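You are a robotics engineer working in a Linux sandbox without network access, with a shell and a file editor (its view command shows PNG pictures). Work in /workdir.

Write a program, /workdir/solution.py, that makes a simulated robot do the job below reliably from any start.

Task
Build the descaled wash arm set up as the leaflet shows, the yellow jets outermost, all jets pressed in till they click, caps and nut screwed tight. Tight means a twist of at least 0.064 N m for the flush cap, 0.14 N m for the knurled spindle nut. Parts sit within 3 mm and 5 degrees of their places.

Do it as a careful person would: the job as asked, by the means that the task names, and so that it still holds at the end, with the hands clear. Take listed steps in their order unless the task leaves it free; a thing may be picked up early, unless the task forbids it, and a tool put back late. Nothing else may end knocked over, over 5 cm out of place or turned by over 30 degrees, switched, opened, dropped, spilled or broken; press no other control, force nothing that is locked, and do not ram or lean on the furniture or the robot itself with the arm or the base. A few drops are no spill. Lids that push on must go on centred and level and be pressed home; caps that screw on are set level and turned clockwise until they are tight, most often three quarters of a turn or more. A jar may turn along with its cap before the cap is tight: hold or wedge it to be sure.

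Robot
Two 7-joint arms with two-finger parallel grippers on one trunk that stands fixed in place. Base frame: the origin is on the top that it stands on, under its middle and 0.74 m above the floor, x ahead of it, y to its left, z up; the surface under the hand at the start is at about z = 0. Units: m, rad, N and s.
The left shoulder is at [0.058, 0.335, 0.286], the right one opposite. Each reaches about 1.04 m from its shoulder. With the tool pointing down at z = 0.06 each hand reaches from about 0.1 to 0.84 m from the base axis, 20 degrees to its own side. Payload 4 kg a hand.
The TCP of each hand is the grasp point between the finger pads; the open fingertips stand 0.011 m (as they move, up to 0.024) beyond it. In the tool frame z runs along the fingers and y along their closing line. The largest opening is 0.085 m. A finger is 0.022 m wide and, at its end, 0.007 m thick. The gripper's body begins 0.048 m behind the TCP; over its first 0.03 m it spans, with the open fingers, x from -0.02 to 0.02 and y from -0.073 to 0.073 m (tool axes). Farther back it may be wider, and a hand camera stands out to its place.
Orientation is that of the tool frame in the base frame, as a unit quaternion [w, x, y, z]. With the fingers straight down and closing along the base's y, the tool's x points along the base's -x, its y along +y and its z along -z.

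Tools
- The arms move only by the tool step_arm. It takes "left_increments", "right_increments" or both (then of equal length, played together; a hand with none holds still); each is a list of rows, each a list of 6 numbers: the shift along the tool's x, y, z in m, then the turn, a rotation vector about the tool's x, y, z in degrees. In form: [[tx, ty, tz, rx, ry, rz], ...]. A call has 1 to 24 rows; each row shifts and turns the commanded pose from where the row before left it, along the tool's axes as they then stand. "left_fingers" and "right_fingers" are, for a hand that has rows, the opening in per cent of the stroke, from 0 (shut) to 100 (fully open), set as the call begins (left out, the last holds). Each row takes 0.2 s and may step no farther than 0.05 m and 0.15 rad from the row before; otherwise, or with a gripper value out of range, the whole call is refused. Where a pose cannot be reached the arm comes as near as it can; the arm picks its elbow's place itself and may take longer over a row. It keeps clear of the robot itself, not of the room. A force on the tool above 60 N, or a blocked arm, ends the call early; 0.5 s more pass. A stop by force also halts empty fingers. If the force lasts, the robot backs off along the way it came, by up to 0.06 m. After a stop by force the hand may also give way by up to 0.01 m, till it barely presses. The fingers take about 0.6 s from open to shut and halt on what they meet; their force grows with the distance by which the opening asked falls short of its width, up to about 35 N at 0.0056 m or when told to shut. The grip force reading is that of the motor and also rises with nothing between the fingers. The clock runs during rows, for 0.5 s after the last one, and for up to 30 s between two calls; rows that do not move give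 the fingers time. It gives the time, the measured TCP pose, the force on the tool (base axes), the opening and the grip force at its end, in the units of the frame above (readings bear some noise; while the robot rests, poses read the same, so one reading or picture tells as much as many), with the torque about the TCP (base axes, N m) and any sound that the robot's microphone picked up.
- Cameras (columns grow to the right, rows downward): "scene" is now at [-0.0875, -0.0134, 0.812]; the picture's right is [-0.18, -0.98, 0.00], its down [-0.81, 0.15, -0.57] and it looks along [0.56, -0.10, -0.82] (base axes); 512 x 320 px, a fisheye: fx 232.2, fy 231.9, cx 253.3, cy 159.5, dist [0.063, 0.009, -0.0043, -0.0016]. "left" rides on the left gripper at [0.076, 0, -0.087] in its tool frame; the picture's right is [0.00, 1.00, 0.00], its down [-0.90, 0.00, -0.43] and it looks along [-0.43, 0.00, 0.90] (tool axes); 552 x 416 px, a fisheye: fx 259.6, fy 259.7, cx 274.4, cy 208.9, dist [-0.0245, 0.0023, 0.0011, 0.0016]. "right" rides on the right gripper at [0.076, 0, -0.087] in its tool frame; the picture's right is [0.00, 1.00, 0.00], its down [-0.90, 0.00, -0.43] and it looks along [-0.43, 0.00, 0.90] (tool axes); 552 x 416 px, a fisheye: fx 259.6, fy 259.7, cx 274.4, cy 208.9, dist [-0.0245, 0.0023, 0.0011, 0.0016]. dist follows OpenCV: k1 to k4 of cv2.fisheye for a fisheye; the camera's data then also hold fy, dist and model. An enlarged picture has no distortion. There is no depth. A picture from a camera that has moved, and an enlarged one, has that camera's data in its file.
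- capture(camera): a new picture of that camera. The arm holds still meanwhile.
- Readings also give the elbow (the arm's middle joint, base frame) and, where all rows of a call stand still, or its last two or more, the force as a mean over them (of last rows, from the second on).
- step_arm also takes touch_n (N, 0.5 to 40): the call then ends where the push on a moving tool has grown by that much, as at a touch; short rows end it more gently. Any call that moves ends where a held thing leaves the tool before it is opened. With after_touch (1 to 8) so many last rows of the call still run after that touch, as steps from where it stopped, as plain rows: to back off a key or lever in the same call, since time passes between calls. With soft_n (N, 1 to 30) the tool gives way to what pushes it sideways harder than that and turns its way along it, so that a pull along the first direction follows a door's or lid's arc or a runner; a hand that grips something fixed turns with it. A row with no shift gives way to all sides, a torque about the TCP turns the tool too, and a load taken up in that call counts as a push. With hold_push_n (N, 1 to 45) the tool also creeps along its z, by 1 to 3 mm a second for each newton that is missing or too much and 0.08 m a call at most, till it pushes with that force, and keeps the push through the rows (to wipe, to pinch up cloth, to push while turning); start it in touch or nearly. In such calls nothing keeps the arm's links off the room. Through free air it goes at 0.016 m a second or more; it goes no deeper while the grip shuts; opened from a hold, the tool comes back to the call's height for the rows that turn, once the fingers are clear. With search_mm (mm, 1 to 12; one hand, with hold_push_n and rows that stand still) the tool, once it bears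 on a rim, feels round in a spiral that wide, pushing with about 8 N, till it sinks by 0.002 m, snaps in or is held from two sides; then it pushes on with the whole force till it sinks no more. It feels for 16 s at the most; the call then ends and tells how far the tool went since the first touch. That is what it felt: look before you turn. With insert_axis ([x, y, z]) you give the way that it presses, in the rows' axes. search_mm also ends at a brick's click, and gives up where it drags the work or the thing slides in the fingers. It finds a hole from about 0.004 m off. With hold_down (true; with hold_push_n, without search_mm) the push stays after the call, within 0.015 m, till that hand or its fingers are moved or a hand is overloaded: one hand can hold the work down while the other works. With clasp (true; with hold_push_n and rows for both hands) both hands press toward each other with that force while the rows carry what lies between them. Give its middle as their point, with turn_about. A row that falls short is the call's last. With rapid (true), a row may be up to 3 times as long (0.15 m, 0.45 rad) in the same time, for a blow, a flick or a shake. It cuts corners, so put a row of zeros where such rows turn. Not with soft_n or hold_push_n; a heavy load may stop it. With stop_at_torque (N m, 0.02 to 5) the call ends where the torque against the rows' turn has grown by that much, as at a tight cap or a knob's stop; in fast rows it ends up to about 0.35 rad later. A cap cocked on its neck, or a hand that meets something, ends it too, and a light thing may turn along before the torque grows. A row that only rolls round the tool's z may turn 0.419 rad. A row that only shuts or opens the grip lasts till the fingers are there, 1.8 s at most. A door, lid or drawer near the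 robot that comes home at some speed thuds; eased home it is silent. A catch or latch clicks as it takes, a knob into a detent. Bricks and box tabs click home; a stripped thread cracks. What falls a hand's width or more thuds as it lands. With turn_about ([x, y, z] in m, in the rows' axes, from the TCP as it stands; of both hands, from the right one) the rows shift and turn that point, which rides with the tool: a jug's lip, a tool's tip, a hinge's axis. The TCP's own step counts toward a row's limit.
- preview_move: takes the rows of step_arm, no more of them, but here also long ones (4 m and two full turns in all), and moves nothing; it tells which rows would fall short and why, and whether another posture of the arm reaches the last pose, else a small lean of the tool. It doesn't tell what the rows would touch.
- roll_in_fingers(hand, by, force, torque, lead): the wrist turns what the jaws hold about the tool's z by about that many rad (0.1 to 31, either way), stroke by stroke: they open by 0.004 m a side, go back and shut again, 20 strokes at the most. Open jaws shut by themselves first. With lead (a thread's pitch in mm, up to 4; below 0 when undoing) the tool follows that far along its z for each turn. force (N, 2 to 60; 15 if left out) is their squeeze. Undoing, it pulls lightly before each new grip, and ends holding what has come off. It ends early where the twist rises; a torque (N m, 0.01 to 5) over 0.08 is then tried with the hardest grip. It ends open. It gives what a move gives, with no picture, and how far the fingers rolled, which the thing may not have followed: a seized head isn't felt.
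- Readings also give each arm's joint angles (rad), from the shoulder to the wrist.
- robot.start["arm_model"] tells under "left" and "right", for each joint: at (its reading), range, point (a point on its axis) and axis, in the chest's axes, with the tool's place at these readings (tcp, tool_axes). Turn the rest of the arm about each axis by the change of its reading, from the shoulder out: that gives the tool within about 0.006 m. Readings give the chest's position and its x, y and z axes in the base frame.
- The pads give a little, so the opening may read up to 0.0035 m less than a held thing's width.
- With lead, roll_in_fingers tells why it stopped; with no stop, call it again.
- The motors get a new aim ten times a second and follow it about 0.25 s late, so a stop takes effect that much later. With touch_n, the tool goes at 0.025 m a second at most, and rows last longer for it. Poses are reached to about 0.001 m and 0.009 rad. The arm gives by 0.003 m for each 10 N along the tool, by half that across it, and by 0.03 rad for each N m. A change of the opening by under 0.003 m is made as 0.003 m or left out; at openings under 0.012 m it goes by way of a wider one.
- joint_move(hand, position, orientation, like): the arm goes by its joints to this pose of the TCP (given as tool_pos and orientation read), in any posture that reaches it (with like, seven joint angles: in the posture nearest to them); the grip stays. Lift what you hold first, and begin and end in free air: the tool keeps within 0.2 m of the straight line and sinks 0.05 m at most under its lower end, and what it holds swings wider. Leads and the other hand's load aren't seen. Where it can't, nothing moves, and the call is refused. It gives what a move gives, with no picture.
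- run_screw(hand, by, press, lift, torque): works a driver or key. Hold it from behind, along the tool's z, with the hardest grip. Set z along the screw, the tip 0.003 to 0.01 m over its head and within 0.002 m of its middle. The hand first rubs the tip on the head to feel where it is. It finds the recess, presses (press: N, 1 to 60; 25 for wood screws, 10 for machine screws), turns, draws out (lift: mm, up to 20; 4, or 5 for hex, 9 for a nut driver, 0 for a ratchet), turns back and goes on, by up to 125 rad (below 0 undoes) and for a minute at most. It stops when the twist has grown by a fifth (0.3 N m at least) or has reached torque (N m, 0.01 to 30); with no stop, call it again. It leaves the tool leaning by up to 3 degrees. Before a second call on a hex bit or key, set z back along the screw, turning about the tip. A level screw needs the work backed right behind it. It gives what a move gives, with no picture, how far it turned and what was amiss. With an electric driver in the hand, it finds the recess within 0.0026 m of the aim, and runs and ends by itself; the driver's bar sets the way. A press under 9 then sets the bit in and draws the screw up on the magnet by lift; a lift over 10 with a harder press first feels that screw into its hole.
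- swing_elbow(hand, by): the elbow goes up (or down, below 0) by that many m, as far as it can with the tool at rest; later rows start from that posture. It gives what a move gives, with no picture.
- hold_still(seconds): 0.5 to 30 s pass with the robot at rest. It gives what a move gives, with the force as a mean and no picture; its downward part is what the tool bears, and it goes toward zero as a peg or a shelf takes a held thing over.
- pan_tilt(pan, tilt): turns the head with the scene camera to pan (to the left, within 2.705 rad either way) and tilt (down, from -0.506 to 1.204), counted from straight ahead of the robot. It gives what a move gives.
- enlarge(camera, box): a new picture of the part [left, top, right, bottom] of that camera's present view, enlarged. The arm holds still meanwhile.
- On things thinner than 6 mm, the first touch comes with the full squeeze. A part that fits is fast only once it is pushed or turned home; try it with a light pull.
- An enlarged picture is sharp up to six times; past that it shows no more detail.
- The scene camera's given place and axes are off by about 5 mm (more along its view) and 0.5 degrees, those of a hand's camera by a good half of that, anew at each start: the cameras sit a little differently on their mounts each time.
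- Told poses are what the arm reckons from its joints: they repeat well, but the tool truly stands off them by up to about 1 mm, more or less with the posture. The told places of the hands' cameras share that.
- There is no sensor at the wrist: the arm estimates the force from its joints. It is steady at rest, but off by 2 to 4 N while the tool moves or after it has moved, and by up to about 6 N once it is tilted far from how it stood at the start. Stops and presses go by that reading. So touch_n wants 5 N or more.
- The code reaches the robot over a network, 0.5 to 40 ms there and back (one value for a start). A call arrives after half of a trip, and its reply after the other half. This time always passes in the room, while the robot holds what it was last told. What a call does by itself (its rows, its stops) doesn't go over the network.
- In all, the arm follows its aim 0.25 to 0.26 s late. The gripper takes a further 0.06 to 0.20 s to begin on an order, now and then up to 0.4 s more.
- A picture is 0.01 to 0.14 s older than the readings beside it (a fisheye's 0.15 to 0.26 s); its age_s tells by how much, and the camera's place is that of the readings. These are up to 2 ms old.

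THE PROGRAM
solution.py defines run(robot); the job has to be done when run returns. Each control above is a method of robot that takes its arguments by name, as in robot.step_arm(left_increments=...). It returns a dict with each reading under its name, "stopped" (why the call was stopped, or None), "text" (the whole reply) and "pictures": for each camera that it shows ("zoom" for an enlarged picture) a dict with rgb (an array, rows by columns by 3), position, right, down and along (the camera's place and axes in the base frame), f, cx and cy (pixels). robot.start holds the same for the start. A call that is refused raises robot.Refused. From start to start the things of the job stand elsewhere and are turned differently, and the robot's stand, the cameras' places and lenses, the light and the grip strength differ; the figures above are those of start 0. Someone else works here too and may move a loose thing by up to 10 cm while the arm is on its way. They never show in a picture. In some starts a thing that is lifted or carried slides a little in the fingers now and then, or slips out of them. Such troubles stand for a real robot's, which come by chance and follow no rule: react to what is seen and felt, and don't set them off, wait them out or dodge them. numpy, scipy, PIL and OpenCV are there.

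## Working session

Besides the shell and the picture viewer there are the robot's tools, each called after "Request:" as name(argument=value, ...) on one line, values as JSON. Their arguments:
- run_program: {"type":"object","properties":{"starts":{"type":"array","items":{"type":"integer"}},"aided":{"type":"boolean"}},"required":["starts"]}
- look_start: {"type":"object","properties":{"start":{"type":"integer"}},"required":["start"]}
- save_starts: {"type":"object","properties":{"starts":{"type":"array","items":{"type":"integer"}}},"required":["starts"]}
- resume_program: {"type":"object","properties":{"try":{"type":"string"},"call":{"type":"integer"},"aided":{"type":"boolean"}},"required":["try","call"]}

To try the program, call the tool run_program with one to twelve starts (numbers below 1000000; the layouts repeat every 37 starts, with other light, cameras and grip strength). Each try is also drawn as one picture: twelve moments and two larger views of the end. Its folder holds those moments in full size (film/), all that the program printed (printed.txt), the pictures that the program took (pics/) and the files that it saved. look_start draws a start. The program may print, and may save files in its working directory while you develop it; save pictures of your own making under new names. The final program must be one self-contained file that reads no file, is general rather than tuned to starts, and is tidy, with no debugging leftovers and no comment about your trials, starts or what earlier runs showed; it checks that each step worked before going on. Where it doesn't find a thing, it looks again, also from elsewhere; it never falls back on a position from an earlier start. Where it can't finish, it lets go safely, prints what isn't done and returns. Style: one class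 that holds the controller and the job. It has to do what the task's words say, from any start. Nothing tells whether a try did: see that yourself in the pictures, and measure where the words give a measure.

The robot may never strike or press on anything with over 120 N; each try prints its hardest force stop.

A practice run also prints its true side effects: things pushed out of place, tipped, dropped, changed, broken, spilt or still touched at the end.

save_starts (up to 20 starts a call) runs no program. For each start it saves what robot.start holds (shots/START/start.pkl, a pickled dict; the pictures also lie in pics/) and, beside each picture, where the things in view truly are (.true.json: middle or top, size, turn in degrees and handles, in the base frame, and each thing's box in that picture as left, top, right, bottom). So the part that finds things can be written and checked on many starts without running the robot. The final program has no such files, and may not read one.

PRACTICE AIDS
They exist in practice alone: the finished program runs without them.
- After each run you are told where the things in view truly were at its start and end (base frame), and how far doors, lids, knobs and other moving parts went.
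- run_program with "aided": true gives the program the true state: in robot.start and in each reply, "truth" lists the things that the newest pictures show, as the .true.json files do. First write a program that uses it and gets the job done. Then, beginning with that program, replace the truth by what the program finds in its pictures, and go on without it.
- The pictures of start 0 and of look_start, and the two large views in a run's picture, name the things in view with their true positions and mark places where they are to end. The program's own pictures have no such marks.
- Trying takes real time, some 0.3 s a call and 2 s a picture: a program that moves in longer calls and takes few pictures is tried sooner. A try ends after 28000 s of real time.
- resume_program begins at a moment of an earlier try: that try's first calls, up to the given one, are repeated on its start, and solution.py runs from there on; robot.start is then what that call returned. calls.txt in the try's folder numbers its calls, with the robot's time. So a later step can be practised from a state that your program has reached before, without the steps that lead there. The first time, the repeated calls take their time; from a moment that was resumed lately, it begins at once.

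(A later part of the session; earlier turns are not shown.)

```bash
cd /workdir; cat src/70_job.py; cat dev/mech.py dev/run.py
```

```text
    # ---- The job

    def free_places(self, part, hand):
        """Poses in which a part can be set down on the open table near it, handy for a hand or for both."""
        places = table_grid(self.plate, (-180, 261), (-460, 461), 20, 0).reshape(-1, 3)
        built = block(self.plate, (-75, 75), (-230, 230), (0, 100))
        solids = [solid for solid in self.solids(part) if solid.high[2] > 1] + [built]
        if part.kind in BARS:
            poses = (frame(places[:, None], self.plate[:3, :3]) @ turned(UP, np.arange(0, 180, 30))).reshape(-1, 4, 4)
        else:
            poses = frame(places)
        spheres = self.part_spheres(part.kind)
        centres = carry(poses, spheres[:, :3])
        gaps = np.minimum(sphere_gaps(centres * (1, 1, 0.2), spheres[:, 3], solids, 45.0),
                          carry(np.linalg.inv(self.plate), centres)[..., 0] - TABLE_EDGE - 60).min(axis=1)
        places, found = poses[:, :3, 3], []
        costs = np.where(gaps < 12, np.inf, np.linalg.norm(places - part.pose[:3, 3], axis=1) / 250 - gaps / 15)
        for hands in ([hand], HANDS) * 3:
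            totals = costs + sum(((np.linalg.norm((places - self.arms[each].base)[:, :2], axis=1) - 480) / 150) ** 4
                                 for each in hands)
            if np.isfinite(totals.min()):
                found.append(poses[np.argmin(totals)])
                costs[np.linalg.norm(places - found[-1][:3, 3], axis=1) < 70] = np.inf
        return found

    def fitting_grips(self, kind, pose):
        """The grips with which a part can be set on its place."""
        slants = (0,) if kind in TWISTS else (0, 22, 32) if kind in BARS else (0, 25, 35, 45, 55, 64)
        poses = [pose]
        if kind in SHAPES and SHAPES[kind].symmetric:
            poses.append(pose @ frame(SHAPES[kind].height * UP) @ turned(EX, 180))
        return [grip for pose in poses for grip in self.grips(kind, pose, slants, True)]

    def plan_fitting(self, part, goal):
        """Ways to take a part and to set it on its place, or None."""
        solids = self.solids(part)
        picks = self.pick_ways(self.fitting_grips(part.kind, part.pose), solids)
        return self.best_pair(part.kind, picks, [goal], solids, self.rim(part.kind, goal) + 35)

    def rim(self, kind, goal):
        """The height of a part's foot at which it first meets what it goes on."""
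        return goal[2, 3] + 9 if kind == 'cap' or 'jet' in kind else SPINDLE_TOP

    def stances(self, part, hand):
        """Lists of poses in which to lay a part aside: the right way up, or else lying."""
        places = self.free_places(part, hand)
        stances = [places] if 'jet' not in part.kind or part.pose[2, 2] > 0.7 else []
        if part.kind in SHAPES:
            lying = frame((-SHAPES[part.kind].height / 2, 0, SHAPES[part.kind].radius)) @ turned(EY, 90)
            stances.append([place @ turned(UP, yaw) @ lying for place in places for yaw in range(0, 360, 30)])
        return stances if places else []

    def ready_poses(self, part, poses):
        """Of a list of like poses, the best from which a part can go straight to the next place for its kind."""
        kind, solids, options = part.kind, self.solids(part), []
        goal = next(self.goal(y, z) for each, y, z in STEPS[self.done:] if each == kind)
        grips = self.styles(sorted(self.fitting_grips(kind, poses[0]), key=lambda grip: grip.cost))
        for hand in HANDS:
            puts = {way.grip.style: way for way in reversed(
                self.put_ways([hand], kind, [goal], grips.values(), solids, self.rim(kind, goal) + 35))}
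            options += [(way.cost + way.grip.cost + puts[way.grip.style].cost, way.goal) for way in self.put_ways(
                [hand], kind, poses, [grips[style] for style in puts], solids, 70)]
        return [poses[k] for k in {k for cost, k in options if cost < min(options)[0] + 1.2}]

    def loose_picks(self, part, solids):
        """Yields lists of ways to take a part in any manner, the surer ones first."""
        yield self.pick_ways(self.grips(part.kind, part.pose, (0, 22) if part.kind in BARS else range(0, 181, 15), False),
                             solids)
        if abs(part.pose[2, 2]) < 0.7:
            yield self.pick_ways(self.pinches(part.kind, part.pose), solids)

    def plan_aside(self, part):
        """Ways to take a part and to lay it where it is easy to take, or None."""
        solids = self.solids(part)
        for picks in filter(None, self.loose_picks(part, solids)):
            stances = self.stances(part, picks[0].hand)
            for poses in itertools.chain((self.ready_poses(part, poses) for poses in stances), stances):
                ways = self.best_pair(part.kind, picks, poses, solids, 60)
                if ways:
                    return ways
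        return None

    def move_aside(self, part):
        """Lays a part where it is easy to take; tells whether there is a way to."""
        ways = self.plan_aside(part)
        if ways:
            self.take(part, ways[0])
            self.set_aside(ways[1])
        return bool(ways)

    def make_room(self, place, *but):
        """Moves aside the loose part that is nearest to a place; tells whether there is one."""
        near = [(sphere_gaps(place[None], 0, self.part_solids(part.kind, part.pose), 90.0)[0], k)
                for k, part in enumerate(self.parts) if not part.placed and not any(part is other for other in but)]
        return any(self.move_aside(self.parts[k]) for gap, k in sorted(near) if gap < 90)

    def put_back(self):
        """Lays aside the part that a failed step has left in the hand."""
        hand, part = self.held.hand, self.held.part
        self.check_held()
        self.rise(hand, self.tool(hand)[2, 3] + SPINDLE_TOP + 35 - part.pose[2, 3], 6)
        grip = Record(hold=self.held.grip, width=self.held.width + 1)
        for drop, poses in itertools.product((0, 4, 9, 16), self.stances(part, hand)):
            for way in self.put_ways([hand], part.kind, raised(np.array(poses), drop), [grip], self.solids(), 60)[:1]:
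                return self.set_aside(way)
        raise Trouble(f'there is no room for the {part.kind}')

    def fetch(self, kind, goal):
        """Takes a loose part of a kind so that it can go on its place; gives the way to set it there."""
        self.search(kind)
        for _ in range(5):
            loose = sorted((part for part in self.parts if part.kind == kind and not part.placed),
                           key=lambda part: np.linalg.norm((part.pose - goal)[:3, 3]))
            for part in loose:
                ways = self.plan_fitting(part, goal)
                if ways:
                    self.take(part, ways[0])
                    return ways[1]
            if not self.pick_ways(self.fitting_grips(kind, goal), self.solids(*loose)):
                moved = self.make_room(goal[:3, 3])
            else:
                moved = (any(self.move_aside(part) for part in loose)
                         or any(self.make_room(self.middle(part), part) for part in loose))
            if not moved:
                break
        raise Trouble(f'no {kind} is found that a hand can take')

    def clear_plate(self):
        """Moves away what would be in the way of the wash arms, or out of reach beside them."""
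        built = [block(self.plate, (-30, 30), (-207, 207), (0, 120))]
        for part in [part for part in self.parts if not part.placed and part.kind != 'wide arm']:
            spheres = self.part_spheres(part.kind)
            gap = sphere_gaps(carry(part.pose, spheres[:, :3]), spheres[:, 3], built, 90.0).min()
            if gap < 0 or gap < 90 and not any(self.loose_picks(part, self.solids(part) + built)):
                if not self.move_aside(part) and self.make_room(self.middle(part), part):
                    self.move_aside(part)

    def set_on(self, kind, goal):
        """Fetches a part and sets it on its place; a cap or the nut is started on its thread."""
        if kind == 'wide arm':
            self.clear_plate()
        way = self.fetch(kind, goal)
        part, seat, rim = self.held.part, goal[2, 3], self.rim(kind, goal)
        base = Record(kind='plate', pose=self.plate) if rim == SPINDLE_TOP else self.wide_arm()
        if kind in TWISTS or 'jet' in kind:
            rims = [(rim, 2 if kind in TWISTS else 6)]
        else:
            rims = [(rim, 6), (THREAD_FOOT, 5)] + [(CRADLE_TOP, 8)] * (kind == 'wide arm')
            rims += [(seat + 21, 2) if kind == 'bush' else (seat + 2, 0)]
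        self.insert(way, rims, base)
        self.lower(way, seat - 1, 1)
        if kind in TWISTS:
            self.step(way.hand, [(0, 0, 0, 0, 0, 15)] * 8, hold_push_n=7, stop_at_torque=TWISTS[kind])
        self.release(way)
        return part

    def install(self, kind, goal):
        """One try at a step of the leaflet. It goes on from where a former try has left the part."""
        part = next((part for part in self.parts if part.kind == kind and not part.placed
                     and self.sits(part, goal, STARTED.get(kind, 2.2))), None) or self.set_on(kind, goal)
        fast = self.press(part, goal) if kind in PRESSED else self.tighten(part, goal) if kind in TWISTS else True
        self.locate(part, fitted=True)
        if not self.sits(part, goal, 2.2):
            raise Trouble(f'the {kind} does not sit right')
        if not fast:
            raise Trouble(f'the {kind} is not fast')
        part.placed = True
        if kind in BARS:
            ahead = unit(part.pose[:3, 1] * (1, 1, 0))
            part.pose = frame((*carry(part.pose, 22 * UP)[:2], goal[2, 3]),
                              np.column_stack([np.cross(ahead, UP), ahead, UP]))

    def sits(self, part, goal, height):
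        """Whether a part is on its place or at most so far above it."""
        error, half = np.linalg.inv(goal) @ part.pose, FIGURES[part.kind].height / 2 * UP
        x, y, z = carry(error, half) - half
        tilt = angle_between(error[:3, 2], UP)
        if part.kind in BARS:
            straight = tilt < 4 and abs(error[0, 1]) < 0.04
        else:
            straight = min(tilt, 180 - tilt if SHAPES[part.kind].symmetric else tilt) < 5
        return straight and math.hypot(x, y) < 2.5 and -2.5 < z < height

    def wide_arm(self):
        return next(part for part in self.parts if part.kind == 'wide arm')

    def goal(self, y, z):
        """A part's place: on the spindle, or on the wide arm as that lies."""
        arm = next((part.pose for part in self.parts if y and part.placed and part.kind == 'wide arm'), self.plate)
        ahead = arm[:3, 1] * np.sign(arm[:3, 1] @ self.plate[:3, 1])
        return frame((*(arm[:2, 3] + y * ahead[:2]), z), self.plate[:3, :3])

    def do_step(self):
        """Carries out the next step of the leaflet, trying again in other ways after mishaps."""
        kind, y, z = STEPS[self.done]
        self.setbacks = []
        for _ in range(10):
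            self.attempt = None
            try:
                if self.held:
                    self.put_back()
                return self.install(kind, self.goal(y, z))
            except Trouble as trouble:
                print(f'{kind}: {trouble}')
                self.setbacks = self.setbacks + [self.attempt] if self.attempt else []
        raise Trouble(f'the {kind} could not be fitted')

    def build(self):
        self.calibrate()
        self.survey()
        while self.done < len(STEPS):
            self.do_step()
            self.done += 1
import pickle, time
np.set_printoptions(precision=2, suppress=True, linewidth=200)
NAMES={'wide wash arm':'wide arm','thin rinse arm':'thin arm','thrust washer':'washer','hub bush':'bush','hub spacer':'spacer','wash jet':'red jet','drive jet':'yellow jet','flush cap':'cap','knurled spindle nut':'nut'}
def from_truth(t):
    kind=NAMES[t['name']]; c=np.array(t['centre'])*1000
    if kind in BARS:
        return kind, frame(c-UP*(15 if kind=='wide arm' else 12))@turned(UP,t['yaw']+90)
    y,ti=np.radians(t['yaw']),np.radians(t['tilt'])
    ax=np.array([np.cos(y)*np.sin(ti),np.sin(y)*np.sin(ti),np.cos(ti)])
    if 'jet' in kind and t['tilt']==90: c[2]=t['foot_top_z'][0]*1000+9.5 if t['foot_top_z'][0]>=0 else 9.5
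    return kind, along(c-ax*SHAPES[kind].height/2,ax)
class Mech(WashArmJob):
    n=0
    def log(s,*a): print('[%.0f]'%s.state['clock'],*a)
import traceback, functools
def loc(s,pose):
    q=np.linalg.inv(s.plate)@pose
    return '(%.1f %.1f %.1f|%.2f %.2f %.2f%s)'%(*q[:3,3],*q[:3,2],' y%.2f'%((np.degrees(np.arctan2(q[1,0],q[0,0]))+90)%180-90))
class Dev(Mech):
    calls=0; last={}; tag=''; depth=0; t0=time.process_time(); best=None
    def log(s,*a): print('[%d %.0f]'%(s.calls,s.state['clock']),*a,flush=True,file=LOG)
    begun=0
    def joint_leg(s,hand,posture):
        q=s.joints(hand); r=Mech.joint_leg(s,hand,posture)
        if not r: s.log('LEG',hand,q.tolist(),np.round(posture,3).tolist(),'now',s.joints(hand).tolist(),'other',s.joints(HANDS[hand=='left']).tolist())
        return r
    def sink(s,hand,*a):
        r=Mech.sink(s,hand,*a)
        if len(a)==3 and r>2.5: s.log('SINK short %.1f'%r,s.state['stopped'],s.force(hand),s.joints(hand),s.state['text'][:200].replace('\n',' | '))
        return r
    def do_step(s):
        s.begun=s.calls; Mech.do_step(s)
    def call(s,name,**a):
        if s.calls-s.begun>LIMIT: raise RuntimeError('too long')
        try: r=Mech.call(s,name,**a)
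        except s.robot.Refused as e:
            s.calls+=1; s.log('REFUSED',name,str(e)[:100]); raise
        s.calls+=1
        if r.get('pictures'): s.last=r
        if name=='joint_move' and r['stopped']: s.log('JOINT STOP',r['stopped'])
        for l in r['text'].split('\n'):
            if l.startswith('heard') or 'slid' in l or 'left the' in l or 'search' in l or 'felt' in l: s.log('TEXT',l[:200])
        if name=='roll_in_fingers' or 'search_mm' in a or 'stop_at_torque' in a:
            h=a.get('hand') or ('left' if 'left_increments' in a else 'right'); s.log('  ',name,r.get('fingers rolled'),(r['stopped'] or '')[:70],loc(s,s.tool(h)),'F',s.force(h),'M',r[h+'_moment'],'q',s.joints(h))
        return r
    def true_of(s,kind,pose):
        c=[from_truth(t) for t in s.last.get('truth',[]) if NAMES.get(t['name'])==kind]
        if not c: return ''
        k=min(range(len(c)),key=lambda k:np.linalg.norm(c[k][1][:3,3]-pose[:3,3]))
        return 'TRUE '+loc(s,c[k][1])+str([t for t in s.last['truth'] if NAMES.get(t['name'])==kind][k]['foot_top_z'])
    def zoom(s,*a):
        v=Mech.zoom(s,*a); s.n+=1; v.n=s.n
        if SAVE:
            d=dict(v.__dict__); d.update(mounts=dict(s.mounts),offsets=dict(s.offsets),plate=s.plate,tool=s.tool(v.camera),parts=[Record(**p.__dict__) for p in s.parts],fixtures=s.fixtures,held=s.held,truth=s.last.get('truth'),tag=s.tag)
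            pickle.dump(d,open(f'v{s.n:03d}_{s.tag}.pkl','wb'))
        return v
    def fit(s,kind,pose,views,*a,**k):
        f=Mech.fit(s,kind,pose,views,*a,**k); f.n=[getattr(v,'n',0) for v in views]; s.fits.append(f); return f
    def bestfit(s): 
        f=max(s.fits,key=lambda f:f.support); return f'sup {f.support:.2f} v{f.n}'
    def calibrate(s):
        s.tag='calib'; s.fits=[]; Mech.calibrate(s); s.log('plate',s.plate[:3,3],s.offsets,[round(float(f.support),2) for f in s.fits],[s.mounts[h][:3,3] for h in HANDS])
    def sweep(s,*a):
        s.tag='sweep'; v=Mech.sweep(s,*a); s.log('sweep',len(v)); s.tag='close'; return v
    def recognise(s,kinds,views,place,*a):
        f=Mech.recognise(s,kinds,views,place,*a)
        if len(a)==1: s.log('spot',f.kind,'%.2f'%f.support,f.n,loc(s,f.pose),s.true_of(f.kind,f.pose))
        return f
    def measure(s,part,*a,**k):
        s.tag='measure'; s.fits=[]; ok=Mech.measure(s,part,*a,**k); s.log('measure',part.kind,ok,s.bestfit(),loc(s,part.pose),s.true_of(part.kind,part.pose)); s.tag='close'; return ok
    def take(s,part,way):
        s.tag='take'; s.fits=[]; s.log('take',part.kind,way.hand,way.grip.style,'open',way.opening,'cost %.1f'%way.cost,loc(s,part.pose)); p0=part.pose
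        try: Mech.take(s,part,way)
        finally: s.fits and s.log('   hover fit %.2f'%s.fits[0].support,s.fits[0].n,(s.fits[0].pose-p0)[:3,3],'gap %.1f'%s.opening(way.hand))
    def gauge_grip(s,view):
        s.fits=[]; g=s.held.grip; Mech.gauge_grip(s,view); d=g.copy(); d=np.linalg.inv(s.held.grip)@g
        k=s.held.part.kind; m=FIGURES[k].height/2*UP
        s.log('   grip',s.bestfit(),len(s.fits),'moved',carry(np.linalg.inv(s.held.grip),m)-carry(np.linalg.inv(g),m),Rotation.from_matrix(d[:3,:3]).as_rotvec(degrees=True),loc(s,s.held_pose()),s.true_of(k,s.held_pose()))
    def aim(s,way,rim,base=None):
        s.tag='aim'; Mech.aim(s,way,rim,base)
        if base: s.log('   base %.2f'%s.fits[-1].support,loc(s,s.fits[-1].pose),'spin',loc(s,way.spin))
    def lower(s,way,height,stride):
        left=Mech.lower(s,way,height,stride); s.log('   lower to %.1f left %.1f'%(height,left),loc(s,s.held_pose()),'F',s.force(way.hand),'stop' if s.state['stopped'] else ''); return left
    def press(s,part,goal):
        s.pressing=[]; r=Mech.press(s,part,goal); s.log('pressed',r,' '.join(s.pressing)); s.pressing=None; return r
    pressing=None
    def tighten(s,part,goal):
        r=Mech.tighten(s,part,goal); s.log('tightened',r); return r
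    def step(s,hand,rows,*a,**k):
        r=Mech.step(s,hand,rows,*a,**k)
        if s.pressing is not None and len(rows)==1: s.pressing.append('%.1f:%.0f'%(s.tool(hand)[2,3]-fingertip(s.opening(hand)),s.force(hand)[2]))
        return r
    def move_aside(s,part,*a):
        s.log('ASIDE',part.kind,loc(s,part.pose)); r=Mech.move_aside(s,part,*a); s.log('aside done',r); return r
    def install(s,kind,goal):
        s.log('=== STEP',kind,loc(s,goal),'cpu %.0f'%(time.process_time()-s.t0))
        pickle.dump({k:v for k,v in s.__dict__.items() if k in('mounts','offsets','plate','fixtures','parts','parked','n','calls','done')},open(f'state_{s.calls:04d}.pkl','wb'))
        return Mech.install(s,kind,goal)
SAVE=True; LIMIT=450
def run(robot):
    if RESUME:
        st=pickle.load(open(f'/workdir/shots/{RESUME[0].split("start")[-1]}/start.pkl','rb'))
        s=Dev(Record(start=st)); s.robot=robot; s.state=robot.start
        s.__dict__.update(pickle.load(open(f'/workdir/runs/{RESUME[0]}/state_{RESUME[1]:04d}.pkl','rb'))); s.set_plate(s.plate)
        s.calibrate=s.survey=lambda:None
        s.done=sum(p.placed for p in s.parts); s.begun=s.calls
    else: s=Dev(robot)
    s.fits=[]
    global LOG,print
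    LOG=open('log.txt','w'); out=sys.stdout; import builtins
    def print(*a,file=None,**k): builtins.print(*a,file=LOG,**k) if file else (builtins.print('[%d] TROUBLE'%s.calls,*a,file=LOG,flush=True))
    try: s.build(); s.log('DONE cpu %.0f'%(time.process_time()-s.t0)); builtins.print('DONE')
    except Exception as e: traceback.print_exc(file=LOG); s.log('FAILED'); builtins.print('FAILED',sum(p.placed for p in s.parts),repr(e))
    LOG.close()
import sys
RESUME=None
```

```bash
cd /workdir; ./mk; ls runs | tail -15; du -sh runs
```

```text
027_start0
028_start0
029_start0
030_start1
030_start10
030_start11
030_start12
030_start2
030_start3
030_start4
030_start5
030_start6
030_start7
030_start8
030_start9
4.1G	runs
```

Request:
run_program(starts=[2,5,6,7,10,11,12,13,14,19,22,23], aided=true)

```text
start 2: the program ran to its end; ended at 2406 s after 1256 calls; force stops 0; side effects: none; picture: runs/031_start2/film.png
truly, at the start (base frame, m): wide wash arm middle [0.388, -0.02, 0.029], turned -89.0 degrees; thin rinse arm middle [0.458, -0.018, 0.026], turned -89.0 degrees; thrust washer middle [0.129, 0.194, 0.004], turned -171.0 degrees; thrust washer middle [0.208, 0.092, 0.004], turned -104.0 degrees; hub bush middle [0.352, 0.34, 0.022], turned 28.0 degrees; hub bush middle [0.392, 0.447, 0.014], turned 132.0 degrees; hub spacer middle [0.143, 0.054, 0.012], turned 51.0 degrees; drive jet middle [0.166, -0.349, 0.01], turned -87.0 degrees; wash jet middle [0.249, -0.426, 0.01], turned -113.0 degrees; wash jet middle [0.415, -0.242, 0.009], turned 87.0 degrees; wash jet middle [0.163, -0.106, 0.01], turned -96.0 degrees; wash jet middle [0.281, -0.096, 0.02], turned -21.0 degrees; drive jet middle [0.327, -0.409, 0.009], turned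 -117.0 degrees; flush cap middle [0.102, -0.13, 0.009], turned -70.0 degrees; flush cap middle [0.315, -0.344, 0.017], turned 27.0 degrees; knurled spindle nut middle [0.494, 0.339, 0.015], turned -68.0 degrees
truly, at the end (base frame, m): wide wash arm middle [0.26, -0.019, 0.053], turned -90.0 degrees; thin rinse arm middle [0.26, -0.02, 0.107], turned -90.0 degrees; thrust washer middle [0.26, -0.02, 0.132], turned 172.0 degrees; thrust washer middle [0.26, -0.02, 0.034], turned -45.0 degrees; hub bush middle [0.26, -0.02, 0.058], turned -61.0 degrees; hub bush middle [0.26, -0.02, 0.115], turned -116.0 degrees; hub spacer middle [0.26, -0.02, 0.083], turned 110.0 degrees; drive jet middle [0.26, -0.151, 0.072], turned -19.0 degrees; wash jet middle [0.26, 0.033, 0.072], turned 0.0 degrees; wash jet middle [0.261, 0.073, 0.072], turned -19.0 degrees; wash jet middle [0.26, -0.111, 0.072], turned -139.0 degrees; wash jet middle [0.26, -0.071, 0.072], turned 12.0 degrees; drive jet middle [0.261, 0.113, 0.072], turned -40.0 degrees; flush cap middle [0.261, 0.159, 0.067], turned -7.0 degrees; flush cap middle [0.259, -0.197, 0.067], turned -18.0 degrees; knurled spindle nut middle [0.26, -0.02, 0.148], turned -136.0 degrees
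DONE

start 5: the program ran to its end; ended at 2533 s after 1340 calls; force stops 0; side effects: none; picture: runs/031_start5/film.png
truly, at the start (base frame, m): wide wash arm middle [0.368, -0.129, 0.029], turned -92.0 degrees; thin rinse arm middle [0.438, -0.131, 0.026], turned -92.0 degrees; thrust washer middle [0.524, 0.179, 0.004], turned -153.0 degrees; thrust washer middle [0.219, 0.076, 0.011], turned 72.0 degrees; hub bush middle [0.168, 0.208, 0.014], turned 142.0 degrees; hub bush middle [0.23, -0.041, 0.024], turned -123.0 degrees; hub spacer middle [0.153, 0.144, 0.012], turned -102.0 degrees; drive jet middle [0.29, -0.081, 0.02], turned 156.0 degrees; wash jet middle [0.176, -0.415, 0.01], turned -131.0 degrees; wash jet middle [0.187, -0.209, 0.01], turned 123.0 degrees; wash jet middle [0.183, -0.486, 0.01], turned 148.0 degrees; wash jet middle [0.268, -0.243, 0.02], turned -40.0 degrees; drive jet middle [0.156, -0.151, 0.01], turned -21.0 degrees; flush cap middle [0.424, -0.536, 0.009], turned -40.0 degrees; flush cap middle [0.331, -0.54, 0.009], turned 55.0 degrees; knurled spindle nut middle [0.117, -0.054, 0.011], turned 5.0 degrees
truly, at the end (base frame, m): wide wash arm middle [0.26, -0.12, 0.053], turned -90.0 degrees; thin rinse arm middle [0.26, -0.119, 0.107], turned -90.0 degrees; thrust washer middle [0.26, -0.12, 0.132], turned 131.0 degrees; thrust washer middle [0.26, -0.12, 0.034], turned -166.0 degrees; hub bush middle [0.26, -0.12, 0.115], turned 112.0 degrees; hub bush middle [0.26, -0.12, 0.058], turned -70.0 degrees; hub spacer middle [0.26, -0.12, 0.083], turned -102.0 degrees; drive jet middle [0.26, -0.252, 0.072], turned -115.0 degrees; wash jet middle [0.26, -0.212, 0.072], turned -46.0 degrees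; wash jet middle [0.26, -0.172, 0.072], turned 180.0 degrees; wash jet middle [0.26, -0.028, 0.072], turned 40.0 degrees; wash jet middle [0.26, -0.068, 0.072], turned 39.0 degrees; drive jet middle [0.261, 0.012, 0.072], turned -9.0 degrees; flush cap middle [0.261, 0.058, 0.067], turned 54.0 degrees; flush cap middle [0.259, -0.298, 0.067], turned 152.0 degrees; knurled spindle nut middle [0.26, -0.12, 0.148], turned 100.0 degrees
DONE

start 6: the program ran to its end; ended at 2443 s after 1305 calls; force stops 1, the hardest at 76 N; side effects: none; picture: runs/031_start6/film.png
truly, at the start (base frame, m): wide wash arm middle [0.351, 0.07, 0.029], turned -90.0 degrees; thin rinse arm middle [0.421, 0.07, 0.026], turned -90.0 degrees; thrust washer middle [0.483, 0.333, 0.008], turned -122.0 degrees; thrust washer middle [0.558, 0.474, 0.004], turned 145.0 degrees; hub bush middle [0.131, 0.394, 0.014], turned -62.0 degrees; hub bush middle [0.37, 0.338, 0.022], turned -129.0 degrees; hub spacer middle [0.24, 0.189, 0.022], turned -12.0 degrees; drive jet middle [0.195, 0.04, 0.01], turned 179.0 degrees; wash jet middle [0.402, -0.306, 0.017], turned -46.0 degrees; wash jet middle [0.237, -0.178, 0.01], turned 46.0 degrees; wash jet middle [0.2, -0.334, 0.01], turned 100.0 degrees; wash jet middle [0.246, -0.307, 0.018], turned 158.0 degrees; drive jet middle [0.481, -0.046, 0.01], turned 2.0 degrees; flush cap middle [0.283, -0.045, 0.019], turned -102.0 degrees; flush cap middle [0.079, -0.16, 0.009], turned 27.0 degrees; knurled spindle nut middle [0.106, 0.234, 0.011], turned 109.0 degrees
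truly, at the end (base frame, m): wide wash arm middle [0.26, 0.08, 0.053], turned -90.0 degrees; thin rinse arm middle [0.26, 0.08, 0.107], turned -90.0 degrees; thrust washer middle [0.26, 0.08, 0.034], turned 72.0 degrees; thrust washer middle [0.26, 0.08, 0.132], turned 48.0 degrees; hub bush middle [0.26, 0.08, 0.115], turned -15.0 degrees; hub bush middle [0.26, 0.08, 0.058], turned 172.0 degrees; hub spacer middle [0.26, 0.08, 0.083], turned 15.0 degrees; drive jet middle [0.259, -0.052, 0.072], turned -30.0 degrees; wash jet middle [0.26, 0.172, 0.072], turned -71.0 degrees; wash jet middle [0.26, 0.028, 0.072], turned -30.0 degrees; wash jet middle [0.26, -0.012, 0.072], turned -30.0 degrees; wash jet middle [0.26, 0.132, 0.072], turned 112.0 degrees; drive jet middle [0.261, 0.212, 0.072], turned 13.0 degrees; flush cap middle [0.261, 0.258, 0.067], turned 21.0 degrees; flush cap middle [0.259, -0.098, 0.067], turned 44.0 degrees; knurled spindle nut middle [0.26, 0.08, 0.148], turned 70.0 degrees
DONE

start 7: the program ran to its end; ended at 2466 s after 1299 calls; force stops 0; side effects: none; picture: runs/031_start7/film.png
truly, at the start (base frame, m): wide wash arm middle [0.39, -0.102, 0.029], turned -92.0 degrees; thin rinse arm middle [0.46, -0.105, 0.026], turned -92.0 degrees; thrust washer middle [0.332, 0.203, 0.012], turned 102.0 degrees; thrust washer middle [0.078, -0.033, 0.004], turned -107.0 degrees; hub bush middle [0.319, 0.283, 0.014], turned -79.0 degrees; hub bush middle [0.169, 0.278, 0.014], turned 96.0 degrees; hub spacer middle [0.155, 0.188, 0.012], turned 131.0 degrees; drive jet middle [0.305, -0.501, 0.01], turned -158.0 degrees; wash jet middle [0.161, -0.156, 0.01], turned -81.0 degrees; wash jet middle [0.291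, -0.337, 0.013], turned 84.0 degrees; wash jet middle [0.172, -0.306, 0.01], turned -163.0 degrees; wash jet middle [0.496, -0.381, 0.01], turned -177.0 degrees; drive jet middle [0.274, -0.076, 0.02], turned -90.0 degrees; flush cap middle [0.215, -0.206, 0.014], turned -104.0 degrees; flush cap middle [0.442, -0.403, 0.017], turned -45.0 degrees; knurled spindle nut middle [0.475, 0.285, 0.011], turned 115.0 degrees
truly, at the end (base frame, m): wide wash arm middle [0.26, -0.121, 0.053], turned -90.0 degrees; thin rinse arm middle [0.26, -0.119, 0.107], turned -90.0 degrees; thrust washer middle [0.26, -0.12, 0.132], turned 42.0 degrees; thrust washer middle [0.26, -0.12, 0.034], turned -48.0 degrees; hub bush middle [0.26, -0.121, 0.058], turned -167.0 degrees; hub bush middle [0.26, -0.12, 0.115], turned 170.0 degrees; hub spacer middle [0.261, -0.12, 0.083], turned 176.0 degrees; drive jet middle [0.261, 0.011, 0.072], turned 150.0 degrees; wash jet middle [0.26, -0.069, 0.072], turned -1.0 degrees; wash jet middle [0.26, -0.029, 0.072], turned -11.0 degrees; wash jet middle [0.26, -0.213, 0.072], turned -6.0 degrees; wash jet middle [0.26, -0.173, 0.072], turned 14.0 degrees; drive jet middle [0.26, -0.253, 0.072], turned 38.0 degrees; flush cap middle [0.26, -0.299, 0.067], turned 14.0 degrees; flush cap middle [0.261, 0.057, 0.067], turned 60.0 degrees; knurled spindle nut middle [0.26, -0.12, 0.148], turned -97.0 degrees
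DONE

start 10: the program ran to its end; ended at 1737 s after 1001 calls; force stops 0; side effects: none; picture: runs/031_start10/film.png
truly, at the start (base frame, m): wide wash arm middle [0.367, 0.295, 0.029], turned -100.0 degrees; thin rinse arm middle [0.436, 0.283, 0.026], turned -100.0 degrees; thrust washer middle [0.077, 0.436, 0.004], turned -152.0 degrees; thrust washer middle [0.408, 0.729, 0.004], turned -163.0 degrees; hub bush middle [0.405, 0.58, 0.022], turned 60.0 degrees; hub bush middle [0.264, 0.359, 0.024], turned -110.0 degrees; hub spacer middle [0.55, 0.64, 0.012], turned 8.0 degrees; drive jet middle [0.202, 0.281, 0.01], turned 42.0 degrees; wash jet middle [0.429, 0.037, 0.018], turned -102.0 degrees; wash jet middle [0.155, 0.134, 0.01], turned -70.0 degrees; wash jet middle [0.506, -0.122, 0.01], turned 147.0 degrees; wash jet middle [0.323, 0.045, 0.018], turned -110.0 degrees; drive jet middle [0.216, -0.111, 0.01], turned 4.0 degrees; flush cap middle [0.244, 0.199, 0.019], turned 50.0 degrees; flush cap middle [0.379, -0.122, 0.009], turned 176.0 degrees; knurled spindle nut middle [0.249, 0.642, 0.019], turned -106.0 degrees
truly, at the end (base frame, m): wide wash arm middle [0.26, 0.28, 0.053], turned -90.0 degrees; thin rinse arm middle [0.436, 0.283, 0.026], turned -100.0 degrees; thrust washer middle [0.26, 0.281, 0.034], turned -145.0 degrees; thrust washer middle [0.408, 0.729, 0.004], turned -163.0 degrees; hub bush middle [0.26, 0.28, 0.058], turned -45.0 degrees; hub bush middle [0.282, 0.72, 0.014], turned 25.0 degrees; hub spacer middle [0.55, 0.64, 0.012], turned 8.0 degrees; drive jet middle [0.261, 0.412, 0.072], turned -139.0 degrees; wash jet middle [0.26, 0.188, 0.072], turned -67.0 degrees; wash jet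 middle [0.26, 0.228, 0.072], turned -60.0 degrees; wash jet middle [0.26, 0.372, 0.072], turned 15.0 degrees; wash jet middle [0.26, 0.332, 0.072], turned 30.0 degrees; drive jet middle [0.259, 0.148, 0.072], turned -30.0 degrees; flush cap middle [0.259, 0.102, 0.067], turned 67.0 degrees; flush cap middle [0.379, -0.122, 0.009], turned 176.0 degrees; knurled spindle nut middle [0.249, 0.642, 0.019], turned -106.0 degrees
FAILED 10 Trouble('the cap could not be fitted')

start 11: the program ran to its end; ended at 2343 s after 1181 calls; force stops 0; side effects: none; picture: runs/031_start11/film.png
truly, at the start (base frame, m): wide wash arm middle [0.379, -0.116, 0.029], turned -89.0 degrees; thin rinse arm middle [0.47, -0.097, 0.026], turned 91.0 degrees; thrust washer middle [0.205, 0.198, 0.012], turned 68.0 degrees; thrust washer middle [0.249, 0.336, 0.004], turned -30.0 degrees; hub bush middle [0.268, -0.154, 0.024], turned -116.0 degrees; hub bush middle [0.273, 0.199, 0.022], turned 150.0 degrees; hub spacer middle [0.402, 0.313, 0.012], turned -96.0 degrees; drive jet middle [0.174, -0.439, 0.01], turned -26.0 degrees; wash jet middle [0.285, -0.294, 0.02], turned -25.0 degrees; wash jet middle [0.516, -0.41, 0.01], turned 28.0 degrees; wash jet middle [0.429, -0.456, 0.018], turned -173.0 degrees; wash jet middle [0.33, -0.523, 0.01], turned -128.0 degrees; drive jet middle [0.161, -0.12, 0.01], turned -160.0 degrees; flush cap middle [0.215, -0.208, 0.015], turned -77.0 degrees; flush cap middle [0.437, -0.379, 0.017], turned 157.0 degrees; knurled spindle nut middle [0.212, 0.133, 0.019], turned 36.0 degrees
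truly, at the end (base frame, m): wide wash arm middle [0.26, -0.12, 0.053], turned -90.0 degrees; thin rinse arm middle [0.26, -0.12, 0.107], turned 90.0 degrees; thrust washer middle [0.26, -0.12, 0.034], turned -24.0 degrees; thrust washer middle [0.26, -0.12, 0.132], turned -48.0 degrees; hub bush middle [0.26, -0.12, 0.058], turned -33.0 degrees; hub bush middle [0.26, -0.119, 0.115], turned 134.0 degrees; hub spacer middle [0.26, -0.119, 0.083], turned 175.0 degrees; drive jet middle [0.26, 0.012, 0.072], turned 15.0 degrees; wash jet middle [0.26, -0.028, 0.072], turned -8.0 degrees; wash jet middle [0.26, -0.068, 0.072], turned -15.0 degrees; wash jet middle [0.26, -0.172, 0.072], turned -61.0 degrees; wash jet middle [0.26, -0.212, 0.072], turned -60.0 degrees; drive jet middle [0.26, -0.252, 0.072], turned 14.0 degrees; flush cap middle [0.26, -0.298, 0.067], turned 136.0 degrees; flush cap middle [0.261, 0.058, 0.067], turned -131.0 degrees; knurled spindle nut middle [0.26, -0.12, 0.148], turned 6.0 degrees
DONE

start 12: the program ran to its end; ended at 2371 s after 1245 calls; force stops 0; side effects: none; picture: runs/031_start12/film.png
truly, at the start (base frame, m): wide wash arm middle [0.358, 0.48, 0.029], turned -90.0 degrees; thin rinse arm middle [0.428, 0.48, 0.026], turned -90.0 degrees; thrust washer middle [0.397, 0.721, 0.012], turned -99.0 degrees; thrust washer middle [0.019, 0.637, 0.004], turned 172.0 degrees; hub bush middle [0.047, 0.567, 0.014], turned -167.0 degrees; hub bush middle [0.317, 0.906, 0.014], turned 50.0 degrees; hub spacer middle [0.233, 0.737, 0.02], turned -27.0 degrees; drive jet middle [0.166, 0.357, 0.01], turned -74.0 degrees; wash jet middle [0.167, 0.121, 0.01], turned 58.0 degrees; wash jet middle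 [0.514, 0.203, 0.01], turned 30.0 degrees; wash jet middle [0.349, 0.213, 0.01], turned 5.0 degrees; wash jet middle [0.275, 0.22, 0.009], turned 132.0 degrees; drive jet middle [0.345, 0.08, 0.018], turned 93.0 degrees; flush cap middle [0.209, 0.238, 0.009], turned -178.0 degrees; flush cap middle [0.306, 0.06, 0.017], turned -125.0 degrees; knurled spindle nut middle [0.469, 0.737, 0.019], turned -30.0 degrees
truly, at the end (base frame, m): wide wash arm middle [0.26, 0.48, 0.053], turned -90.0 degrees; thin rinse arm middle [0.26, 0.48, 0.107], turned -90.0 degrees; thrust washer middle [0.26, 0.48, 0.034], turned -157.0 degrees; thrust washer middle [0.26, 0.48, 0.132], turned 171.0 degrees; hub bush middle [0.26, 0.48, 0.058], turned -160.0 degrees; hub bush middle [0.26, 0.48, 0.115], turned 18.0 degrees; hub spacer middle [0.26, 0.48, 0.083], turned -87.0 degrees; drive jet middle [0.26, 0.611, 0.072], turned -10.0 degrees; wash jet middle [0.26, 0.428, 0.072], turned -45.0 degrees; wash jet middle [0.26, 0.571, 0.072], turned 38.0 degrees; wash jet middle [0.259, 0.388, 0.072], turned -99.0 degrees; wash jet middle [0.26, 0.531, 0.072], turned 79.0 degrees; drive jet middle [0.259, 0.348, 0.072], turned -15.0 degrees; flush cap middle [0.259, 0.302, 0.067], turned 136.0 degrees; flush cap middle [0.261, 0.657, 0.067], turned 56.0 degrees; knurled spindle nut middle [0.26, 0.48, 0.148], turned -46.0 degrees
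DONE

start 13: the program ran to its end; ended at 2318 s after 1214 calls; force stops 0; side effects: none; picture: runs/031_start13/film.png
truly, at the start (base frame, m): wide wash arm middle [0.322, 0.039, 0.029], turned -88.0 degrees; thin rinse arm middle [0.392, 0.041, 0.026], turned -88.0 degrees; thrust washer middle [0.13, 0.17, 0.004], turned 72.0 degrees; thrust washer middle [0.108, 0.054, 0.004], turned 21.0 degrees; hub bush middle [0.18, 0.456, 0.014], turned 125.0 degrees; hub bush middle [0.504, 0.339, 0.014], turned -143.0 degrees; hub spacer middle [0.25, 0.298, 0.02], turned 176.0 degrees; drive jet middle [0.103, -0.225, 0.01], turned -157.0 degrees; wash jet middle [0.165, -0.14, 0.01], turned -179.0 degrees; wash jet middle [0.199, -0.094, 0.02], turned 30.0 degrees; wash jet middle [0.189, -0.361, 0.01], turned -75.0 degrees; wash jet middle [0.254, -0.351, 0.01], turned 45.0 degrees; drive jet middle [0.447, -0.24, 0.01], turned -77.0 degrees; flush cap middle [0.256, -0.155, 0.014], turned 157.0 degrees; flush cap middle [0.373, -0.42, 0.009], turned -167.0 degrees; knurled spindle nut middle [0.057, 0.14, 0.011], turned 73.0 degrees
truly, at the end (base frame, m): wide wash arm middle [0.21, 0.03, 0.053], turned -90.0 degrees; thin rinse arm middle [0.209, 0.029, 0.107], turned -90.0 degrees; thrust washer middle [0.21, 0.031, 0.132], turned 54.0 degrees; thrust washer middle [0.21, 0.03, 0.034], turned -19.0 degrees; hub bush middle [0.21, 0.03, 0.115], turned -25.0 degrees; hub bush middle [0.21, 0.03, 0.058], turned 140.0 degrees; hub spacer middle [0.21, 0.03, 0.083], turned -139.0 degrees; drive jet middle [0.211, 0.162, 0.072], turned 4.0 degrees; wash jet middle [0.21, 0.082, 0.072], turned 24.0 degrees; wash jet middle [0.21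, -0.022, 0.072], turned 24.0 degrees; wash jet middle [0.21, -0.062, 0.072], turned -45.0 degrees; wash jet middle [0.21, 0.122, 0.072], turned 0.0 degrees; drive jet middle [0.21, -0.102, 0.072], turned -30.0 degrees; flush cap middle [0.209, -0.148, 0.067], turned 143.0 degrees; flush cap middle [0.211, 0.208, 0.067], turned -58.0 degrees; knurled spindle nut middle [0.21, 0.03, 0.148], turned 54.0 degrees
DONE

start 14: the program ran to its end; ended at 2376 s after 1265 calls; force stops 0; side effects: none; picture: runs/031_start14/film.png
truly, at the start (base frame, m): wide wash arm middle [0.522, 0.298, 0.029], turned -135.0 degrees; thin rinse arm middle [0.571, 0.249, 0.026], turned -135.0 degrees; thrust washer middle [0.788, 0.611, 0.004], turned -68.0 degrees; thrust washer middle [0.611, 0.599, 0.012], turned 162.0 degrees; hub bush middle [0.41, 0.448, 0.014], turned -37.0 degrees; hub bush middle [0.636, 0.717, 0.014], turned -163.0 degrees; hub spacer middle [0.722, 0.313, 0.012], turned 45.0 degrees; drive jet middle [0.398, 0.383, 0.01], turned -4.0 degrees; wash jet middle [0.572, 0.181, 0.01], turned 87.0 degrees; wash jet middle [0.187, 0.19, 0.01], turned -45.0 degrees; wash jet middle [0.456, 0.041, 0.01], turned 16.0 degrees; wash jet middle [0.36, 0.035, 0.018], turned 159.0 degrees; drive jet middle [0.279, 0.293, 0.01], turned 2.0 degrees; flush cap middle [0.2, 0.017, 0.009], turned 174.0 degrees; flush cap middle [0.327, 0.242, 0.019], turned -143.0 degrees; knurled spindle nut middle [0.675, 0.505, 0.019], turned 30.0 degrees
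truly, at the end (base frame, m): wide wash arm middle [0.452, 0.367, 0.053], turned -135.0 degrees; thin rinse arm middle [0.453, 0.368, 0.107], turned -135.0 degrees; thrust washer middle [0.453, 0.368, 0.132], turned 14.0 degrees; hub bush middle [0.452, 0.367, 0.058], turned -36.0 degrees; hub bush middle [0.453, 0.368, 0.115], turned 157.0 degrees; hub spacer middle [0.452, 0.368, 0.083], turned 30.0 degrees; drive jet middle [0.546, 0.46, 0.072], turned 127.0 degrees; wash jet middle [0.415, 0.331, 0.072], turned -75.0 degrees; wash jet middle [0.387, 0.303, 0.072], turned -76.0 degrees; wash jet middle [0.489, 0.404, 0.072], turned 104.0 degrees; wash jet middle [0.517, 0.432, 0.072], turned -44.0 degrees; drive jet middle [0.359, 0.274, 0.072], turned -125.0 degrees; flush cap middle [0.326, 0.242, 0.067], turned -110.0 degrees; flush cap middle [0.578, 0.493, 0.067], turned -139.0 degrees; knurled spindle nut middle [0.453, 0.368, 0.148], turned 76.0 degrees; blue arm rest middle [0.545, 0.275, 0.007], turned -135.0 degrees
DONE

start 19: the program ran to its end; ended at 2326 s after 1230 calls; force stops 0; side effects: none; picture: runs/031_start19/film.png
truly, at the start (base frame, m): wide wash arm middle [0.371, -0.134, 0.029], turned -99.0 degrees; thin rinse arm middle [0.44, -0.145, 0.026], turned -99.0 degrees; thrust washer middle [0.343, 0.34, 0.004], turned -34.0 degrees; thrust washer middle [0.366, 0.164, 0.012], turned -162.0 degrees; hub bush middle [0.524, 0.184, 0.014], turned 142.0 degrees; hub bush middle [0.127, 0.091, 0.014], turned -159.0 degrees; hub spacer middle [0.46, 0.092, 0.02], turned -176.0 degrees; drive jet middle [0.534, -0.361, 0.01], turned 80.0 degrees; wash jet middle [0.51, -0.499, 0.01], turned 170.0 degrees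; wash jet middle [0.454, -0.466, 0.018], turned 63.0 degrees; wash jet middle [0.515, -0.39, 0.01], turned -164.0 degrees; wash jet middle [0.243, -0.24, 0.02], turned -20.0 degrees; drive jet middle [0.378, -0.502, 0.01], turned 40.0 degrees; flush cap middle [0.092, -0.151, 0.009], turned -61.0 degrees; flush cap middle [0.212, -0.473, 0.014], turned 36.0 degrees; knurled spindle nut middle [0.312, 0.264, 0.011], turned 115.0 degrees
truly, at the end (base frame, m): wide wash arm middle [0.26, -0.12, 0.053], turned -90.0 degrees; thin rinse arm middle [0.259, -0.12, 0.107], turned -90.0 degrees; thrust washer middle [0.26, -0.12, 0.132], turned -145.0 degrees; thrust washer middle [0.26, -0.12, 0.034], turned 130.0 degrees; hub bush middle [0.26, -0.12, 0.115], turned 82.0 degrees; hub bush middle [0.26, -0.12, 0.058], turned -99.0 degrees; hub spacer middle [0.26, -0.12, 0.083], turned 154.0 degrees; drive jet middle [0.261, 0.012, 0.072], turned -77.0 degrees; wash jet middle [0.26, -0.212, 0.072], turned -30.0 degrees; wash jet middle [0.26, -0.068, 0.072], turned 0.0 degrees; wash jet middle [0.26, -0.028, 0.072], turned -154.0 degrees; wash jet middle [0.26, -0.172, 0.072], turned -28.0 degrees; drive jet middle [0.26, -0.252, 0.072], turned 0.0 degrees; flush cap middle [0.259, -0.298, 0.067], turned -59.0 degrees; flush cap middle [0.261, 0.058, 0.067], turned -117.0 degrees; knurled spindle nut middle [0.26, -0.12, 0.148], turned 93.0 degrees
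DONE

start 22: the program ran to its end; ended at 2602 s after 1385 calls; force stops 0; side effects: none; picture: runs/031_start22/film.png
truly, at the start (base frame, m): wide wash arm middle [0.327, -0.031, 0.029], turned -89.0 degrees; thin rinse arm middle [0.416, -0.003, 0.026], turned 89.0 degrees; thrust washer middle [0.201, 0.218, 0.012], turned 153.0 degrees; thrust washer middle [0.435, 0.38, 0.004], turned -143.0 degrees; hub bush middle [0.028, 0.141, 0.014], turned -143.0 degrees; hub bush middle [0.215, 0.326, 0.022], turned 176.0 degrees; hub spacer middle [0.314, 0.209, 0.017], turned -138.0 degrees; drive jet middle [0.184, -0.4, 0.01], turned 106.0 degrees; wash jet middle [0.131, -0.109, 0.01], turned -105.0 degrees; wash jet middle [0.216, 0.055, 0.02], turned 120.0 degrees; wash jet middle [0.372, -0.426, 0.01], turned -23.0 degrees; wash jet middle [0.442, -0.395, 0.013], turned -42.0 degrees; drive jet middle [0.185, -0.206, 0.02], turned -17.0 degrees; flush cap middle [0.117, -0.204, 0.009], turned -114.0 degrees; flush cap middle [0.285, -0.475, 0.009], turned -100.0 degrees; knurled spindle nut middle [0.022, 0.229, 0.011], turned 29.0 degrees
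truly, at the end (base frame, m): wide wash arm middle [0.21, -0.02, 0.053], turned -90.0 degrees; thin rinse arm middle [0.21, -0.02, 0.107], turned 90.0 degrees; thrust washer middle [0.211, -0.02, 0.034], turned 75.0 degrees; thrust washer middle [0.21, -0.02, 0.132], turned 141.0 degrees; hub bush middle [0.21, -0.02, 0.058], turned -90.0 degrees; hub bush middle [0.21, -0.02, 0.115], turned -123.0 degrees; hub spacer middle [0.21, -0.02, 0.083], turned -134.0 degrees; wash jet middle [0.21, -0.072, 0.072], turned 23.0 degrees; wash jet middle [0.21, 0.032, 0.072], turned 27.0 degrees; flush cap middle [0.21, -0.198, 0.067], turned -112.0 degrees; knurled spindle nut middle [0.21, -0.02, 0.148], turned -95.0 degrees; blue arm rest middle [0.359, -0.03, 0.007], turned -89.0 degrees; leaflet middle [0.58, 0.066, 0.133], turned -95.0 degrees; blue jet board middle [0.295, -0.32, 0.01], turned -90.0 degrees; blue hub board middle [0.295, 0.28, 0.012], turned -90.0 degrees
DONE

start 23: the program ran to its end; ended at 2543 s after 1320 calls; force stops 0; side effects: none; picture: runs/031_start23/film.png
truly, at the start (base frame, m): wide wash arm middle [0.155, 0.008, 0.015], turned -81.0 degrees; thin rinse arm middle [0.358, -0.06, 0.025], turned -57.0 degrees; thrust washer middle [0.241, 0.044, 0.014], turned 176.0 degrees; thrust washer middle [0.259, 0.381, 0.004], turned -58.0 degrees; hub bush middle [0.374, 0.237, 0.022], turned -64.0 degrees; hub bush middle [0.524, 0.363, 0.014], turned 79.0 degrees; hub spacer middle [0.569, 0.305, 0.012], turned -109.0 degrees; drive jet middle [0.525, -0.282, 0.01], turned 38.0 degrees; wash jet middle [0.334, -0.448, 0.01], turned 26.0 degrees; wash jet middle [0.27, -0.314, 0.018], turned -88.0 degrees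; wash jet middle [0.176, -0.256, 0.01], turned -121.0 degrees; wash jet middle [0.228, -0.427, 0.01], turned -53.0 degrees; drive jet middle [0.477, -0.417, 0.01], turned 112.0 degrees; flush cap middle [0.464, -0.364, 0.017], turned 25.0 degrees; flush cap middle [0.394, -0.413, 0.009], turned -100.0 degrees; knurled spindle nut middle [0.351, 0.162, 0.011], turned 117.0 degrees
truly, at the end (base frame, m): wide wash arm middle [0.26, -0.021, 0.053], turned -90.0 degrees; thin rinse arm middle [0.26, -0.02, 0.107], turned -90.0 degrees; thrust washer middle [0.26, -0.02, 0.034], turned 172.0 degrees; thrust washer middle [0.26, -0.02, 0.132], turned 161.0 degrees; hub bush middle [0.26, -0.02, 0.058], turned -161.0 degrees; hub bush middle [0.26, -0.02, 0.115], turned 0.0 degrees; hub spacer middle [0.26, -0.02, 0.083], turned -166.0 degrees; drive jet middle [0.261, 0.111, 0.072], turned 40.0 degrees; wash jet middle [0.26, 0.031, 0.072], turned 0.0 degrees; wash jet middle [0.261, 0.071, 0.072], turned 4.0 degrees; wash jet middle [0.26, -0.113, 0.072], turned -6.0 degrees; wash jet middle [0.26, -0.073, 0.072], turned -45.0 degrees; drive jet middle [0.26, -0.153, 0.072], turned -30.0 degrees; flush cap middle [0.261, 0.157, 0.067], turned 89.0 degrees; flush cap middle [0.26, -0.199, 0.067], turned -95.0 degrees; knurled spindle nut middle [0.26, -0.02, 0.148], turned 84.0 degrees
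DONE
```

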